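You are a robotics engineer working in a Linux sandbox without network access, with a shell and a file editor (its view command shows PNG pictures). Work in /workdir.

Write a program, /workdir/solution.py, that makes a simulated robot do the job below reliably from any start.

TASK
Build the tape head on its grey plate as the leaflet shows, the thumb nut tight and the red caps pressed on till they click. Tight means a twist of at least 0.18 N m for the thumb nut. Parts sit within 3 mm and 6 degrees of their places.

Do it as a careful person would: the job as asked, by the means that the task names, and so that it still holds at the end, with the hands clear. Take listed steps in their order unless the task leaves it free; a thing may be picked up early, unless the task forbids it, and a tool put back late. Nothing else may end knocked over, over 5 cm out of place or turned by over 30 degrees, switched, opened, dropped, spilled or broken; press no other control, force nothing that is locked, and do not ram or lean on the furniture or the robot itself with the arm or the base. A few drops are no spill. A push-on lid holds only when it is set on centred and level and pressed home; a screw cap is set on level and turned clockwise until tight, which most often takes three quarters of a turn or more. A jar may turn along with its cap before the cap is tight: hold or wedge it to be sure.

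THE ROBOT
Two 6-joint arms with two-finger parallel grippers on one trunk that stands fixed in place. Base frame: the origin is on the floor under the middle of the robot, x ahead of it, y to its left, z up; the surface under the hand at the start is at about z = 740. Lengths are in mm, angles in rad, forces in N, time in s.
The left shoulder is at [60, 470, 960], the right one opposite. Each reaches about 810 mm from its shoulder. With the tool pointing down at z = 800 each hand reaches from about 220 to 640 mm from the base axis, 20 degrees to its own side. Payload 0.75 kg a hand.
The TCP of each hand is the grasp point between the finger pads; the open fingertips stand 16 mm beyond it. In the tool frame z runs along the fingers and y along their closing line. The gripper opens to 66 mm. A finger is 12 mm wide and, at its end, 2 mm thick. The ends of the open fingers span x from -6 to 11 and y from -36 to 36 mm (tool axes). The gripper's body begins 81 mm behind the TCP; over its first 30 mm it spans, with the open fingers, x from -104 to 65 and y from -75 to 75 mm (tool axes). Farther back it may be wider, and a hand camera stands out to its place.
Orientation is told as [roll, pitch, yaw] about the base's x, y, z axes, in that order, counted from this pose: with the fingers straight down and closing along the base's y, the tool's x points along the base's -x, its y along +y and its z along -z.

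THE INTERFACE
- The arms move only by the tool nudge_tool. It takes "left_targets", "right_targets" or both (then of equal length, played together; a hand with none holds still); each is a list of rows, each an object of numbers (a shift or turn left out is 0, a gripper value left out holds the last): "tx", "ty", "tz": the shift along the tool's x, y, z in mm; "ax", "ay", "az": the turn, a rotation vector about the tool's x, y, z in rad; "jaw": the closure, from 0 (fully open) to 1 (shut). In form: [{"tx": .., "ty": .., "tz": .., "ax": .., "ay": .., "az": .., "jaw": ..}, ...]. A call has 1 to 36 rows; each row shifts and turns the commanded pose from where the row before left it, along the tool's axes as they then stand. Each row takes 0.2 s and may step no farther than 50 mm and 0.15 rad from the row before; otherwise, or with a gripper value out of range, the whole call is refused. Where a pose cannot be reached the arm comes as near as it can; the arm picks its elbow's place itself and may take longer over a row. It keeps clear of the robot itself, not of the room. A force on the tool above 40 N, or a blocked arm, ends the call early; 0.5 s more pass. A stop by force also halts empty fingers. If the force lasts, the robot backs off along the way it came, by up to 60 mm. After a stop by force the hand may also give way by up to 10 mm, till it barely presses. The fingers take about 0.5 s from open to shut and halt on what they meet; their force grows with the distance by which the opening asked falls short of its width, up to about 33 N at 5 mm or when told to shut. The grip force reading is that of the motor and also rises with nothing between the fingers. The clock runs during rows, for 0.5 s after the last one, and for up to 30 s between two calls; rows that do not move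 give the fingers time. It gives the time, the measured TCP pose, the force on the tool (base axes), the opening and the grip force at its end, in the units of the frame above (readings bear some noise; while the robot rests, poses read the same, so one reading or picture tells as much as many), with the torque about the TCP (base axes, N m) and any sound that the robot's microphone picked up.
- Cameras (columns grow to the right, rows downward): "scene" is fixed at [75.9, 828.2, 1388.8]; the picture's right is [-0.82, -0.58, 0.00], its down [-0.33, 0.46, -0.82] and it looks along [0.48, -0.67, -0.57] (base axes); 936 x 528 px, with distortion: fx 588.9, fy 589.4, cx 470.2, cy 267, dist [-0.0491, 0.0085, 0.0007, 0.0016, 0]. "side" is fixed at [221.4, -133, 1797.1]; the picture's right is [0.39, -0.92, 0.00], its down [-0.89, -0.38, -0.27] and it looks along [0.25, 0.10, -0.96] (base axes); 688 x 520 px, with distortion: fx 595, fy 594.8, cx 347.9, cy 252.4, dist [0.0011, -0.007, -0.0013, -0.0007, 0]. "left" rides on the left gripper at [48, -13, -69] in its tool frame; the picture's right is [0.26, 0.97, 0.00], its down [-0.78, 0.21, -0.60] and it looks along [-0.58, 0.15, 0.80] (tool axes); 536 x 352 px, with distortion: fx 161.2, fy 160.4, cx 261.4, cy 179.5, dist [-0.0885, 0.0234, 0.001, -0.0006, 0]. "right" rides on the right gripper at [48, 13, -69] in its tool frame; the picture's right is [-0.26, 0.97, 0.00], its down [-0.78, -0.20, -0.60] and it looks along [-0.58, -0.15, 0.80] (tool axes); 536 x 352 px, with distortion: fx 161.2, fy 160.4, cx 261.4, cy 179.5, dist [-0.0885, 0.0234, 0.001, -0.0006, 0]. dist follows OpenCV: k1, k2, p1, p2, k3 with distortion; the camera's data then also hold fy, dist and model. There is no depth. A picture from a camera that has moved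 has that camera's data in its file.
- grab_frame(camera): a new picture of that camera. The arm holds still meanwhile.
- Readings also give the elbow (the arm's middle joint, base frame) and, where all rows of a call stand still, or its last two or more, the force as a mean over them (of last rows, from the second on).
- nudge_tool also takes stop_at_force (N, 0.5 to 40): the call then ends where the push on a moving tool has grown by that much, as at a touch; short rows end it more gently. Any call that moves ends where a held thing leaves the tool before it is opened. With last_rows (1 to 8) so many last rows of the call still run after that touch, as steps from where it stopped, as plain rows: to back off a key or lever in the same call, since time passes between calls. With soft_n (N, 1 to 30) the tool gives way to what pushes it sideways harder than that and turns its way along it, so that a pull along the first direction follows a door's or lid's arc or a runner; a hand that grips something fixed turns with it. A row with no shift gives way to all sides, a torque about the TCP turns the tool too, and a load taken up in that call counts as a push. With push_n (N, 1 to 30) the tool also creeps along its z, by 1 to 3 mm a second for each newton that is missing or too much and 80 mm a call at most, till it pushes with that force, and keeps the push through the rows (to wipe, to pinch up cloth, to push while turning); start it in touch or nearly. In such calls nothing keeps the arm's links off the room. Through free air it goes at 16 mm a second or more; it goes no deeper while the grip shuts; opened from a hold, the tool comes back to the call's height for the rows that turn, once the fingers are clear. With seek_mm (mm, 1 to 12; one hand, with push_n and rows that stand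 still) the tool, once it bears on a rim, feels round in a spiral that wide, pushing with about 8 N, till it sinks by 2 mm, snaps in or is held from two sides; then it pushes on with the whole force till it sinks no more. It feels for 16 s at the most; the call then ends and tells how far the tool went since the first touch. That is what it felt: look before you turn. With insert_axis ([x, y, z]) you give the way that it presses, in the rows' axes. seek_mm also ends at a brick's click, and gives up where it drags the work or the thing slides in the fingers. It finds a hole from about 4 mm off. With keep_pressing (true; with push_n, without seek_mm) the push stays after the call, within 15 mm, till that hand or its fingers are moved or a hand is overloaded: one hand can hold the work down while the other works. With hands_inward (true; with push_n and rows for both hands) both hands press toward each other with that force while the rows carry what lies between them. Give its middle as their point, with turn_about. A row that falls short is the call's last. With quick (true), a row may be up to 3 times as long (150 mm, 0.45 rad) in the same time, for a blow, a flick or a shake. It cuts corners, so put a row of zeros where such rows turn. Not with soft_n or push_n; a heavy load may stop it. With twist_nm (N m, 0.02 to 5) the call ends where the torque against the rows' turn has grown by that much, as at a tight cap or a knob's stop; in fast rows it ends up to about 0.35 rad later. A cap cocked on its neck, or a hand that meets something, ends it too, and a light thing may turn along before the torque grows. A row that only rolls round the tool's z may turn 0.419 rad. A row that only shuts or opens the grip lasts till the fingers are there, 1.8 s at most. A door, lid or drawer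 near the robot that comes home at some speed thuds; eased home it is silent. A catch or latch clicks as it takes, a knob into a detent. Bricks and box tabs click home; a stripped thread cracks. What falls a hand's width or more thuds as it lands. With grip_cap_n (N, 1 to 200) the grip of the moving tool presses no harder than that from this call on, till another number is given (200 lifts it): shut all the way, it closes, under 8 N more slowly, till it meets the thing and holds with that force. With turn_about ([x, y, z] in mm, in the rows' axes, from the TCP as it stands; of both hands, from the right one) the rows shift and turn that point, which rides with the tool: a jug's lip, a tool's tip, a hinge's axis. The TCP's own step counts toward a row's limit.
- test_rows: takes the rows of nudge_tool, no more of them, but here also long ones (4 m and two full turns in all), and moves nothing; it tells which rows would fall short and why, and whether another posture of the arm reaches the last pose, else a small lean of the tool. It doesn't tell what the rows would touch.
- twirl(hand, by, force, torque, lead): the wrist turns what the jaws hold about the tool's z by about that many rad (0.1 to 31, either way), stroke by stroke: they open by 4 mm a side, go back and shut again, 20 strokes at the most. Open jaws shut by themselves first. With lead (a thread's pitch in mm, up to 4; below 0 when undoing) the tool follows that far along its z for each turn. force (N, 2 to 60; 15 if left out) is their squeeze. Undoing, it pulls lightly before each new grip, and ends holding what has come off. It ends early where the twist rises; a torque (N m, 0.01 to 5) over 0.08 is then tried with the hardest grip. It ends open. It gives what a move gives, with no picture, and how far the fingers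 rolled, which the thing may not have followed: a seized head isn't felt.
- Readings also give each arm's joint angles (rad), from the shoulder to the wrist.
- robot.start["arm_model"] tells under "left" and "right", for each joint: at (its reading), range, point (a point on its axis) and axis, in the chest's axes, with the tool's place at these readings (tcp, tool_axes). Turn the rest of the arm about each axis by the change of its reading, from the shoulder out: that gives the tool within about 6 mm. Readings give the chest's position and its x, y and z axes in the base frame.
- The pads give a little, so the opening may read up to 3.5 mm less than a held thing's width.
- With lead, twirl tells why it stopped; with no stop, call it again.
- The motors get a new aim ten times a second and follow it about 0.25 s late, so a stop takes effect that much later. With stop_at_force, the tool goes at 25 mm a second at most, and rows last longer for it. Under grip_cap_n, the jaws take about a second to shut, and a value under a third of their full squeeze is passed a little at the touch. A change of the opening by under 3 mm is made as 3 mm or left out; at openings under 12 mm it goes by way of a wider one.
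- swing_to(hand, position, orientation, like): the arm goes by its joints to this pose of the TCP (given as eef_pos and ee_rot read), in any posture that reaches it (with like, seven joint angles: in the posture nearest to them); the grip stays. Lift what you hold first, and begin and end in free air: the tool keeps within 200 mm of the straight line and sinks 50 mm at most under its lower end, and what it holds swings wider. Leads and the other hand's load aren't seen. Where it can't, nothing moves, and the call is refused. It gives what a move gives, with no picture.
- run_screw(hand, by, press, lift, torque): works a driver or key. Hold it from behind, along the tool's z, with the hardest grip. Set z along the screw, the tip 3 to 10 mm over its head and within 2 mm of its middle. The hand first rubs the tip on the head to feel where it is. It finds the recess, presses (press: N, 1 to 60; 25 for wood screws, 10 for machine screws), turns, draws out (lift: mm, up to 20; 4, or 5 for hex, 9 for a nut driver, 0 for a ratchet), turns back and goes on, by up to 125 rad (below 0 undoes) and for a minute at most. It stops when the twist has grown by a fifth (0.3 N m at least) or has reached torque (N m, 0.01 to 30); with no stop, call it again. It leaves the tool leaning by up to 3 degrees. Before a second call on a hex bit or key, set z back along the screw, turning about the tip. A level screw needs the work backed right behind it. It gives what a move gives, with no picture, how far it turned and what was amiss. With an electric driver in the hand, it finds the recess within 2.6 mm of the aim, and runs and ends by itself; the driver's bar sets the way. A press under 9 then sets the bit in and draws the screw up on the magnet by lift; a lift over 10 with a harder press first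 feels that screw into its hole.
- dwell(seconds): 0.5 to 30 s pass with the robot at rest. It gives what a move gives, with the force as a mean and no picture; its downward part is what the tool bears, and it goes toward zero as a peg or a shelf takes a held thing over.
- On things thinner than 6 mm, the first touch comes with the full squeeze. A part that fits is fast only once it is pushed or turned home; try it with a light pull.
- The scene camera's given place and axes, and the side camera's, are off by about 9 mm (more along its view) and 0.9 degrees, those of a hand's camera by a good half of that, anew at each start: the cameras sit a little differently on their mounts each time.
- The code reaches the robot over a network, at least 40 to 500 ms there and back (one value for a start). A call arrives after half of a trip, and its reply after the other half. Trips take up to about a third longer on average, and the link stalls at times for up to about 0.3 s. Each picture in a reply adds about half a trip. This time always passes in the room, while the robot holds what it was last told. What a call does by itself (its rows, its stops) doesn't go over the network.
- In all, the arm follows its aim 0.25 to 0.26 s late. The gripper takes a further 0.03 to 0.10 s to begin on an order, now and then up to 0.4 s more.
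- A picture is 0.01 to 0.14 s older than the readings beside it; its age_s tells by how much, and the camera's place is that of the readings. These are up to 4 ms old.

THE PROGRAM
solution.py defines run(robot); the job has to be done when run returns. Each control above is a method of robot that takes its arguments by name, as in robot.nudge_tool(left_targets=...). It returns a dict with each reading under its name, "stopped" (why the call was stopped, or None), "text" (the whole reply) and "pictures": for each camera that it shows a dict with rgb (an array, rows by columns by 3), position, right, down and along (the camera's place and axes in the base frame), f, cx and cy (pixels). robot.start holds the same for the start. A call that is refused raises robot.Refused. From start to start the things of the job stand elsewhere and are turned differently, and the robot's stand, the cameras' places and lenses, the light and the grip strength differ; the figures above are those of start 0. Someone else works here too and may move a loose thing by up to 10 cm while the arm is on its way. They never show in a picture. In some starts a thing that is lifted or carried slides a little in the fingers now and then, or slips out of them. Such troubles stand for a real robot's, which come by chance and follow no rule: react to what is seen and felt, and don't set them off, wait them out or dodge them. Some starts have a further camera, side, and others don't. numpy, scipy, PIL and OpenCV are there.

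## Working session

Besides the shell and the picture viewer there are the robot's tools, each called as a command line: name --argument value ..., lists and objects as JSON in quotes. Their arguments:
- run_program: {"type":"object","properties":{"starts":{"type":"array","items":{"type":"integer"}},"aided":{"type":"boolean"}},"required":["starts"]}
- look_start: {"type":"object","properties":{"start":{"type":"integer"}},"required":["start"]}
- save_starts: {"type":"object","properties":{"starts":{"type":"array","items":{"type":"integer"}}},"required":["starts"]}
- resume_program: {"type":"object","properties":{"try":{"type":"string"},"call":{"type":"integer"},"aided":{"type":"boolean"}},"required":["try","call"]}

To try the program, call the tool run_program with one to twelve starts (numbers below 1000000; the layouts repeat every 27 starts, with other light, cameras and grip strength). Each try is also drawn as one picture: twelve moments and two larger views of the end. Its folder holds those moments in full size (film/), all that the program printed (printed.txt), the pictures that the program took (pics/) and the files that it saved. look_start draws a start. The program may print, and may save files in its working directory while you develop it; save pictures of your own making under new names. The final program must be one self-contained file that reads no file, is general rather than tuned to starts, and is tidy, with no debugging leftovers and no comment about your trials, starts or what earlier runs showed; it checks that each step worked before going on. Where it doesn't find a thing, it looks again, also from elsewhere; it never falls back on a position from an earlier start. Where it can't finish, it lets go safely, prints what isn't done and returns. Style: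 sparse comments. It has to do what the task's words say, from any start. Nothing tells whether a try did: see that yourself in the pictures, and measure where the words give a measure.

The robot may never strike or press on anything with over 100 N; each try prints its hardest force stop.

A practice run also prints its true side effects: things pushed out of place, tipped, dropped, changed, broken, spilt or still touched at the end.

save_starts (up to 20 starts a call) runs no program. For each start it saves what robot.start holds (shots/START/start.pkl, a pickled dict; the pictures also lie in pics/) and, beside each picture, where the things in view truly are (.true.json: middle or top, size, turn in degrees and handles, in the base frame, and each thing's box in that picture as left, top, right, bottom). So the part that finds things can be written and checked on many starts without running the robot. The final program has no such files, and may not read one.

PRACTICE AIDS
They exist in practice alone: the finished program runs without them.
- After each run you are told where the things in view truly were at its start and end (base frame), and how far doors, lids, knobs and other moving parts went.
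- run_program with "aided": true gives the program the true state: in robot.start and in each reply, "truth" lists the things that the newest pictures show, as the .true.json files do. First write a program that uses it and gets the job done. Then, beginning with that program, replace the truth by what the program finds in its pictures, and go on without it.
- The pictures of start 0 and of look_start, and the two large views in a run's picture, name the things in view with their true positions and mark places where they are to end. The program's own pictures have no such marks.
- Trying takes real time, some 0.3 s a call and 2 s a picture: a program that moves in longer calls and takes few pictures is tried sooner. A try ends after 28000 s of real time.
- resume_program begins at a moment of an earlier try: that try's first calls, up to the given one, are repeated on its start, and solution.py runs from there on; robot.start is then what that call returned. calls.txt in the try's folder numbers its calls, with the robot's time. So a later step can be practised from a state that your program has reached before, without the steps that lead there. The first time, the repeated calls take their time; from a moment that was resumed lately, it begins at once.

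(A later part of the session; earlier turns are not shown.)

View /workdir/v/a.png

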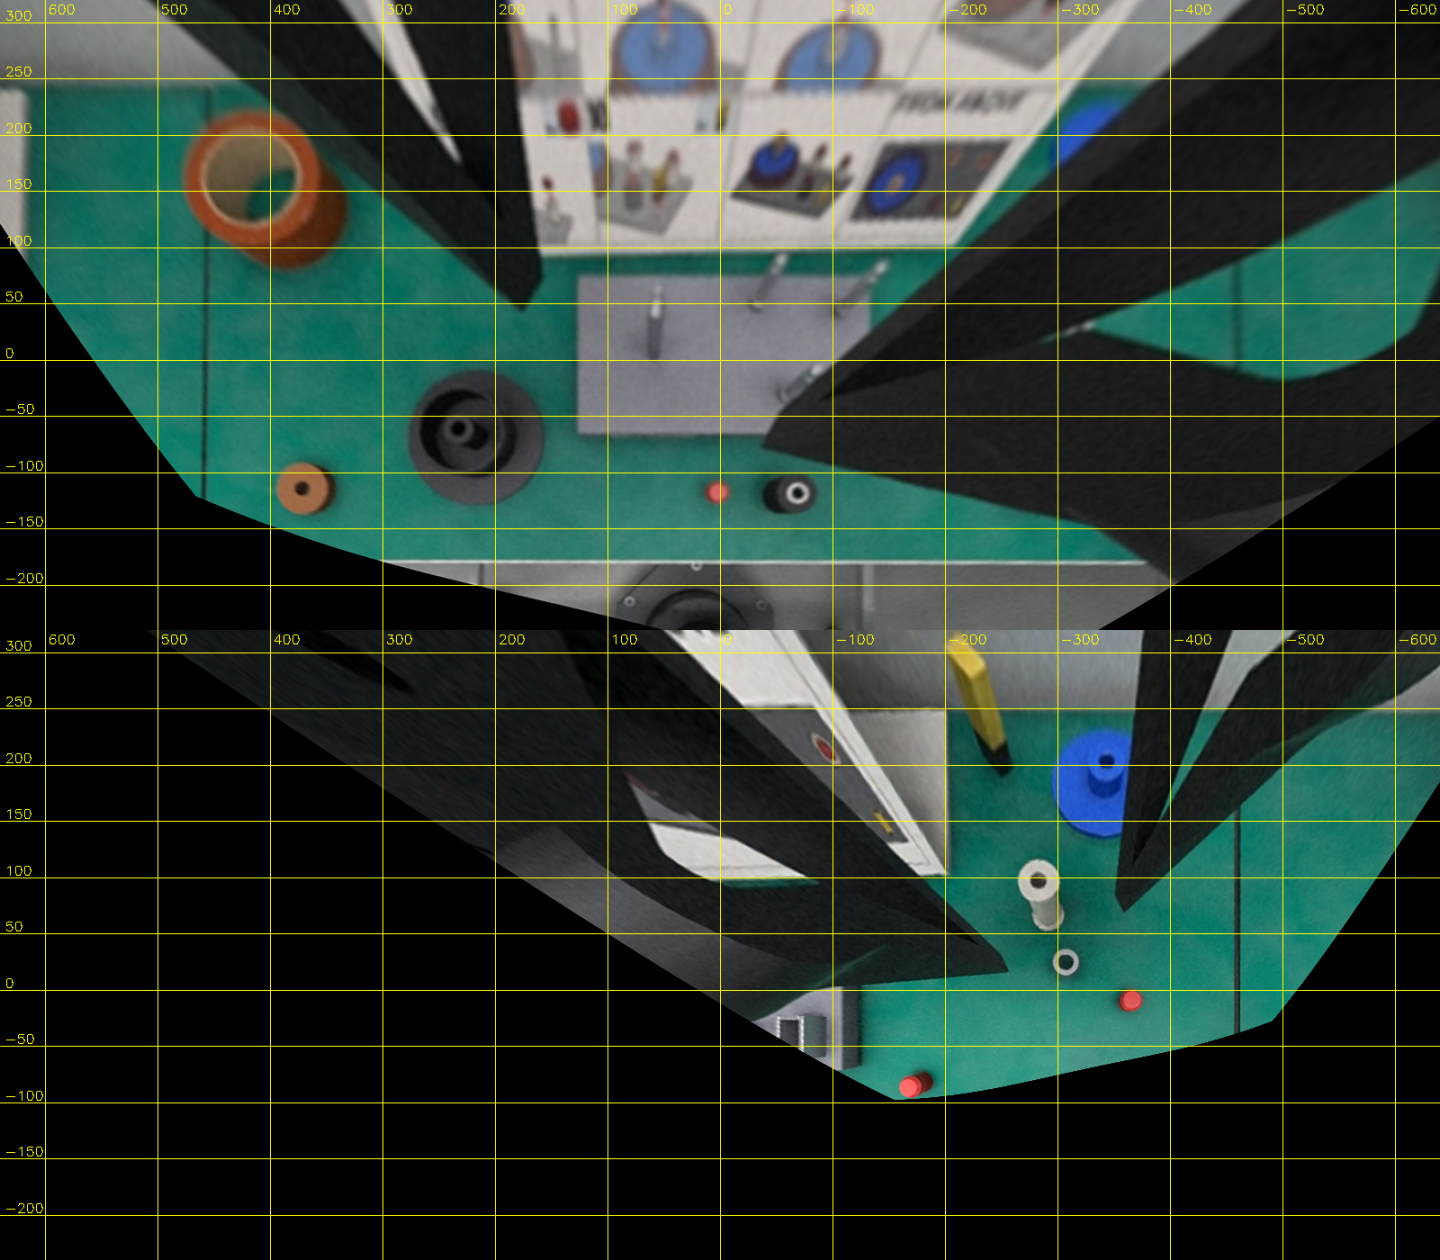

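```bash
cd /workdir; ls -la . dev runs | head -80; wc -l dev/*.py
```

```text
.:
total 40
drwxr-xr-x  8 agent agent 4096 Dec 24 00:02 .
drwxr-xr-x 22 root  root  4096 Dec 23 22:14 ..
drwxr-xr-x  2 agent agent 4096 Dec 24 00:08 dev
drwxr-xr-x  2 agent agent 4096 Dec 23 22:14 pics
drwxr-xr-x  9 agent agent 4096 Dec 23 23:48 runs
drwxr-xr-x 42 agent agent 4096 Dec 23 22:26 shots
-rw-r--r--  1 agent agent 3932 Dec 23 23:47 solution.py
drwxr-xr-x  3 agent agent 4096 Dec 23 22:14 start0
drwxr-xr-x  2 agent agent 4096 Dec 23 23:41 v

dev:
total 134832
drwxr-xr-x 2 agent agent      4096 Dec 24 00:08 .
drwxr-xr-x 8 agent agent      4096 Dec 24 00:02 ..
-rw-r--r-- 1 agent agent 137987061 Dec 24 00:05 ba.pkl
-rw-r--r-- 1 agent agent      7058 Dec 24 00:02 ba.py
-rw-r--r-- 1 agent agent      2135 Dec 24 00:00 common.py
-rw-r--r-- 1 agent agent      4200 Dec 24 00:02 eng.py
-rw-r--r-- 1 agent agent       727 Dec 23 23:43 expA.py
-rw-r--r-- 1 agent agent      2320 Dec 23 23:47 expB.py
-rw-r--r-- 1 agent agent      1595 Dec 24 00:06 fing.py
-rw-r--r-- 1 agent agent      4152 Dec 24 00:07 fing2.py
-rw-r--r-- 1 agent agent      2020 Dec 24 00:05 kin.py
-rw-r--r-- 1 agent agent       584 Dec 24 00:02 t1.py
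-rw-r--r-- 1 agent agent       598 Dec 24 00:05 t2.py
-rw-r--r-- 1 agent agent      1862 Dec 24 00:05 t3.py
-rw-r--r-- 1 agent agent      2751 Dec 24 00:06 t4.py
-rw-r--r-- 1 agent agent      1827 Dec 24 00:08 t5.py
-rw-r--r-- 1 agent agent       840 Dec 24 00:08 t6.py

runs:
total 36
drwxr-xr-x 9 agent agent 4096 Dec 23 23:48 .
drwxr-xr-x 8 agent agent 4096 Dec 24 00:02 ..
drwxr-xr-x 3 agent agent 4096 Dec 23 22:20 002_start1
drwxr-xr-x 4 agent agent 4096 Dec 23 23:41 004_start1
drwxr-xr-x 4 agent agent 4096 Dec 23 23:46 005_start1
drwxr-xr-x 4 agent agent 4096 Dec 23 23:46 005_start2
drwxr-xr-x 4 agent agent 4096 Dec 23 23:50 006_start1
drwxr-xr-x 4 agent agent 4096 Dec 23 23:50 006_start13
drwxr-xr-x 4 agent agent 4096 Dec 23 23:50 006_start8
   97 dev/ba.py
   42 dev/common.py
   71 dev/eng.py
   16 dev/expA.py
   36 dev/expB.py
   18 dev/fing.py
   51 dev/fing2.py
   43 dev/kin.py
    9 dev/t1.py
   12 dev/t2.py
   35 dev/t3.py
   44 dev/t4.py
   30 dev/t5.py
   11 dev/t6.py
  515 total
```

```bash
cd /workdir; cat dev/common.py dev/kin.py dev/eng.py
```

```text
import json,pickle,numpy as np
def truth(s):
    out={}
    for c in ['scene','side','left','right']:
        try: T=json.load(open(f'/workdir/shots/{s}/pics/000_{c}.true.json'))['things']
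        except FileNotFoundError: continue
        for t in T:
            out[(t['name'],tuple(t['centre']))]=t
    return list(out.values())
def start(s): return pickle.load(open(f'/workdir/shots/{s}/start.pkl','rb'))
import cv2
def project(pic,P):
    P=np.asarray(P,float); d=P-np.asarray(pic['position'])
    x=d@np.asarray(pic['right']); y=d@np.asarray(pic['down']); z=d@np.asarray(pic['along'])
    x=x/z;y=y/z; r2=x*x+y*y; k1,k2,p1,p2,k3=pic['dist']
    k=1+k1*r2+k2*r2*r2+k3*r2**3
    return np.stack([pic['f']*(x*k+2*p1*x*y+p2*(r2+2*x*x))+pic['cx'],pic['fy']*(y*k+p1*(r2+2*y*y)+2*p2*x*y)+pic['cy']],-1)
def ortho(pic,o,u,v,w,h):
    jj,ii=np.meshgrid(np.arange(w),np.arange(h))
    P=np.asarray(o,float)+jj[...,None]*np.asarray(u,float)+ii[...,None]*np.asarray(v,float)
    m=project(pic,P).astype(np.float32)
    return cv2.remap(pic['rgb'],m[...,0],m[...,1],cv2.INTER_CUBIC)
def save(n,im): cv2.imwrite('/workdir/v/'+n+'.png',im[...,::-1])
def montage(ims,n):
    ims=list(ims)
    while len(ims)%n: ims.append(np.zeros_like(ims[0]))
    return np.vstack([np.hstack(ims[i:i+n]) for i in range(0,len(ims),n)])
def load(path):
    p=json.load(open(path+'.json')); p={k:(np.array(v) if isinstance(v,list) else v) for k,v in p.items()}
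    p['rgb']=cv2.imread(path+'.png')[...,::-1].copy(); return p
def shots(run):
    L=pickle.load(open(f'/workdir/runs/{run}/log.pkl','rb')); out=[]; last=None
    for n,k,r in L:
        if 'time_s' in r: last=r
        if n=='grab_frame':
            h=k['camera']; p=dict(r['pictures'][h]); p['hand']=h; p['read']=last; p['truth']=r.get('truth'); out.append(p)
    return out
def virt(p,target,size,mmpp):
    "view of the picture looking straight at target, upright, mmpp at the target's distance"
    t=np.array(target,float); d=t-p['position']; d/=np.linalg.norm(d)
    u=np.cross(d,[0,0,1.]); u/=np.linalg.norm(u); v=np.cross(d,u)
    return ortho(p,t-(u+v)*size*mmpp/2,u*mmpp,v*mmpp,size,size)
import numpy as np
from scipy.spatial.transform import Rotation as Rot
R0=np.diag([-1.,1,-1])
def rot_of(rpy): return Rot.from_euler('xyz',rpy).as_matrix()@R0
def rpy_of(R): return Rot.from_matrix(R@R0.T).as_euler('xyz')
def rv(v): return Rot.from_rotvec(v).as_matrix()
def lg(R): return Rot.from_matrix(R).as_rotvec()
def Rz(a): return rv([0,0,a])
def Ry(a): return rv([0,a,0])
def Rx(a): return rv([a,0,0])
SH={'left':np.array([60,470,960.]),'right':np.array([60,-470,960.])}
def pose(hand,p,tilt=0,spin=0):
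    "tool leaning outward by tilt, turned about the vertical by spin from radial"
    d=np.array(p)-SH[hand]; a=np.arctan2(d[1],d[0])
    return Rz(a+spin)@Ry(-tilt)@R0
class Rec:
    def __init__(s,robot): s.r=robot; s.log=[('start',{},robot.start)]; s.start=robot.start; s.Refused=robot.Refused
    def __getattr__(s,n):
        def f(**k):
            try: r=getattr(s.r,n)(**k)
            except s.r.Refused as e:
                s.log.append((n,k,{'refused':str(e)})); print('refused',n,k,e); return None
            s.log.append((n,k,r)); return r
        return f
    def save(s):
        import pickle; pickle.dump(s.log,open('log.pkl','wb'))
def swing(r,hand,p,R):
    return r.swing_to(hand=hand,position=[float(v) for v in p],orientation=[float(v) for v in rpy_of(R)])

L1,L2,L3=305.86,300.03,199.75
FLANGE=np.array([[0,0,1],[0,1,0],[-1,0,0.]])
def fk(hand,q):
    "q: yaw, upper arm from vertical, elbow bend, roll, wrist, twist"
    R=Rz(q[0])@Ry(q[1]-np.pi/2); p=SH[hand]+R[:,0]*L1
    R=R@Ry(q[2]); p=p+R[:,0]*L2
    R=R@Rx(q[3])@Ry(q[4])@Rx(q[5])
    return p+R[:,0]*L3,R@FLANGE
def ik(hand,p,R):
    w=np.asarray(p)-R[:,2]*L3-SH[hand]; d=np.linalg.norm(w)
    q0=np.arctan2(w[1],w[0]); q2=np.arccos(np.clip((d*d-L1*L1-L2*L2)/(2*L1*L2),-1,1))
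    q1=np.arctan2(np.hypot(w[0],w[1]),w[2])-np.arctan2(L2*np.sin(q2),L1+L2*np.cos(q2))
    M=(Rz(q0)@Ry(q1+q2-np.pi/2)).T@R@FLANGE.T
    return np.array([q0,q1,q2,np.arctan2(M[1,0],-M[2,0]),np.arccos(np.clip(M[0,0],-1,1)),np.arctan2(M[0,1],M[0,2])])
import numpy as np, cv2
from scipy.ndimage import map_coordinates
from kin import *
def pix(K,Pc):
    z=np.maximum(Pc[...,2],1e-3); x=Pc[...,0]/z; y=Pc[...,1]/z
    r2=np.minimum(x*x+y*y,9); k1,k2,p1,p2,_=K['dist']; k=1+k1*r2+k2*r2*r2
    return np.stack([K['f']*(x*k+2*p1*x*y+p2*(r2+2*x*x))+K['cx'],K['fy']*(y*k+p1*(r2+2*y*y)+2*p2*x*y)+K['cy']],-1)
def campose(p):
    R=np.stack([p['right'],p['down'],p['along']],1); U,_,V=np.linalg.svd(R); return np.array(p['position'],float),U@V
# solid: ('t',x,y,z0,z1,r0,r1,bore,flags) or ('b',x0,x1,y0,y1,z0,z1,flags)
def contour(solids,eye,ref=None):
    P=[];T=[];O=[];F=[]
    ref=ref or solids
    def add(p,t,o,f):
        P.append(p);T.append(np.broadcast_to(t,p.shape));O.append(np.broadcast_to(o,p.shape));F.extend([f]*len(p))
    for i,(s,q) in enumerate(zip(solids,ref)):
        fl=s[-1]
        if s[0]=='t':
            _,x,y,z0,z1,r0,r1,b,_=s
            for key,r,z,rr in (('b',r0,z0,q[5]),('t',r1,z1,q[6]),('h',b,z1,q[7])):
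                if key not in fl: continue
                n=int(np.clip(rr*2.5,16,90)); a=np.arange(n)*2*np.pi/n; c=np.stack([np.cos(a),np.sin(a),0*a],1)
                add(c*r+[x,y,z],np.stack([-c[:,1],c[:,0],0*a],1),c*(-1 if key=='h' else 1)+[0,0,-1 if key=='b' else 1],f'{i}{key}')
            if 's' in fl:
                d=eye[:2]-[x,y]; re=r0+(r1-r0)*(eye[2]-z0)/(z1-z0); ph=np.arccos(np.clip(re/np.hypot(*d),-1,1))
                n=max(2,int((q[4]-q[3])/2.5)); f=(np.arange(n)+.5)/n
                for sg in (1,-1):
                    a=np.arctan2(d[1],d[0])+sg*ph; c=np.array([np.cos(a),np.sin(a),0])
                    A=c*r0+[x,y,z0];B=c*r1+[x,y,z1]; add(A+f[:,None]*(B-A),(B-A)/np.linalg.norm(B-A),c,f'{i}s')
        else:
            lim=np.array(s[1:7]).reshape(3,2); ql=np.array(q[1:7]).reshape(3,2)
            for ax in range(3):
                u,v=[k for k in range(3) if k!=ax]; n=max(2,int((ql[ax,1]-ql[ax,0])/3)); f=(np.arange(n)+.5)/n
                for a in (0,1):
                    for b in (0,1):
                        key='s' if ax==2 else 'bt'[b]
                        if key not in fl: continue
                        p=np.zeros((n,3)); p[:,ax]=lim[ax,0]+f*(lim[ax,1]-lim[ax,0]); p[:,u]=lim[u,a]; p[:,v]=lim[v,b]
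                        o=np.zeros(3); o[u]=2*a-1;o[v]=2*b-1
                        add(p,np.eye(3)[ax],o,f'{i}{key}')
    return np.vstack(P),np.vstack(T),np.vstack(O),np.array(F)
def blocked(P,eye,solids,m=0.15):
    D=eye-P; D=np.where(np.abs(D)<1e-9,1e-9,D); out=np.zeros(len(P),bool)
    for s in solids:
        if s[0]=='t':
            _,x,y,z0,z1,r0,r1,b,_=s
            ta=(z0+m-P[:,2])/D[:,2]; tb=(z1-m-P[:,2])/D[:,2]
            lo=np.maximum(np.minimum(ta,tb),0); hi=np.minimum(np.maximum(ta,tb),1)
            o=P[:,:2]-[x,y]; d=D[:,:2]; tm=np.clip(-(o*d).sum(1)/(d*d).sum(1),lo,hi)
            rad=lambda t:np.linalg.norm(o+t[:,None]*d,axis=1)
            R=lambda t:r0+(r1-r0)*(P[:,2]+t*D[:,2]-z0)/(z1-z0)-m
            out|=(hi>lo)&((rad(tm)<R(tm))|(rad(lo)<R(lo))|(rad(hi)<R(hi)))&(np.maximum(rad(lo),rad(hi))>b+m)
        else:
            lim=np.array(s[1:7]).reshape(3,2)+[m,-m]
            ta=(lim[:,0]-P)/D; tb=(lim[:,1]-P)/D
            out|=np.minimum(np.maximum(ta,tb).min(1),1)>np.maximum(np.minimum(ta,tb).max(1),0)
    return out
def profiles(img,u,n,L,step=.5):
    s=np.arange(-L,L+1e-6,step); t=np.stack([-n[:,1],n[:,0]],1); acc=0
    for k in (-1,0,1):
        q=(u[:,None]+s[None,:,None]*n[:,None]+k*t[:,None]).astype(np.float32)
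        acc=acc+cv2.remap(img,q[...,0],q[...,1],cv2.INTER_CUBIC,borderMode=cv2.BORDER_REPLICATE)
    return s,acc/3
def peak(s,g,w):
    j=np.clip(np.argmax(g*w,1),1,g.shape[1]-2); i=np.arange(len(g)); a,b,c=g[i,j-1],g[i,j],g[i,j+1]
    ok=(b>=a)&(b>=c); off=np.clip(.5*(a-c)/np.minimum(a-2*b+c,-1e-6),-1,1)
    return s[j]+off*(s[1]-s[0]),np.where(ok,b,0)
def fingermask(p):
    im=cv2.GaussianBlur(p['rgb'],(0,0),1).astype(int); m=((im.max(2)<85)&(im.max(2)-im.min(2)<24)).astype(np.uint8)
    n,lab=cv2.connectedComponents(cv2.morphologyEx(m,cv2.MORPH_OPEN,np.ones((3,3))))
    keep=np.isin(lab,[l for l in np.unique(lab[-20:]) if l>0]); return cv2.dilate(keep.astype(np.uint8),np.ones((9,9)))
```

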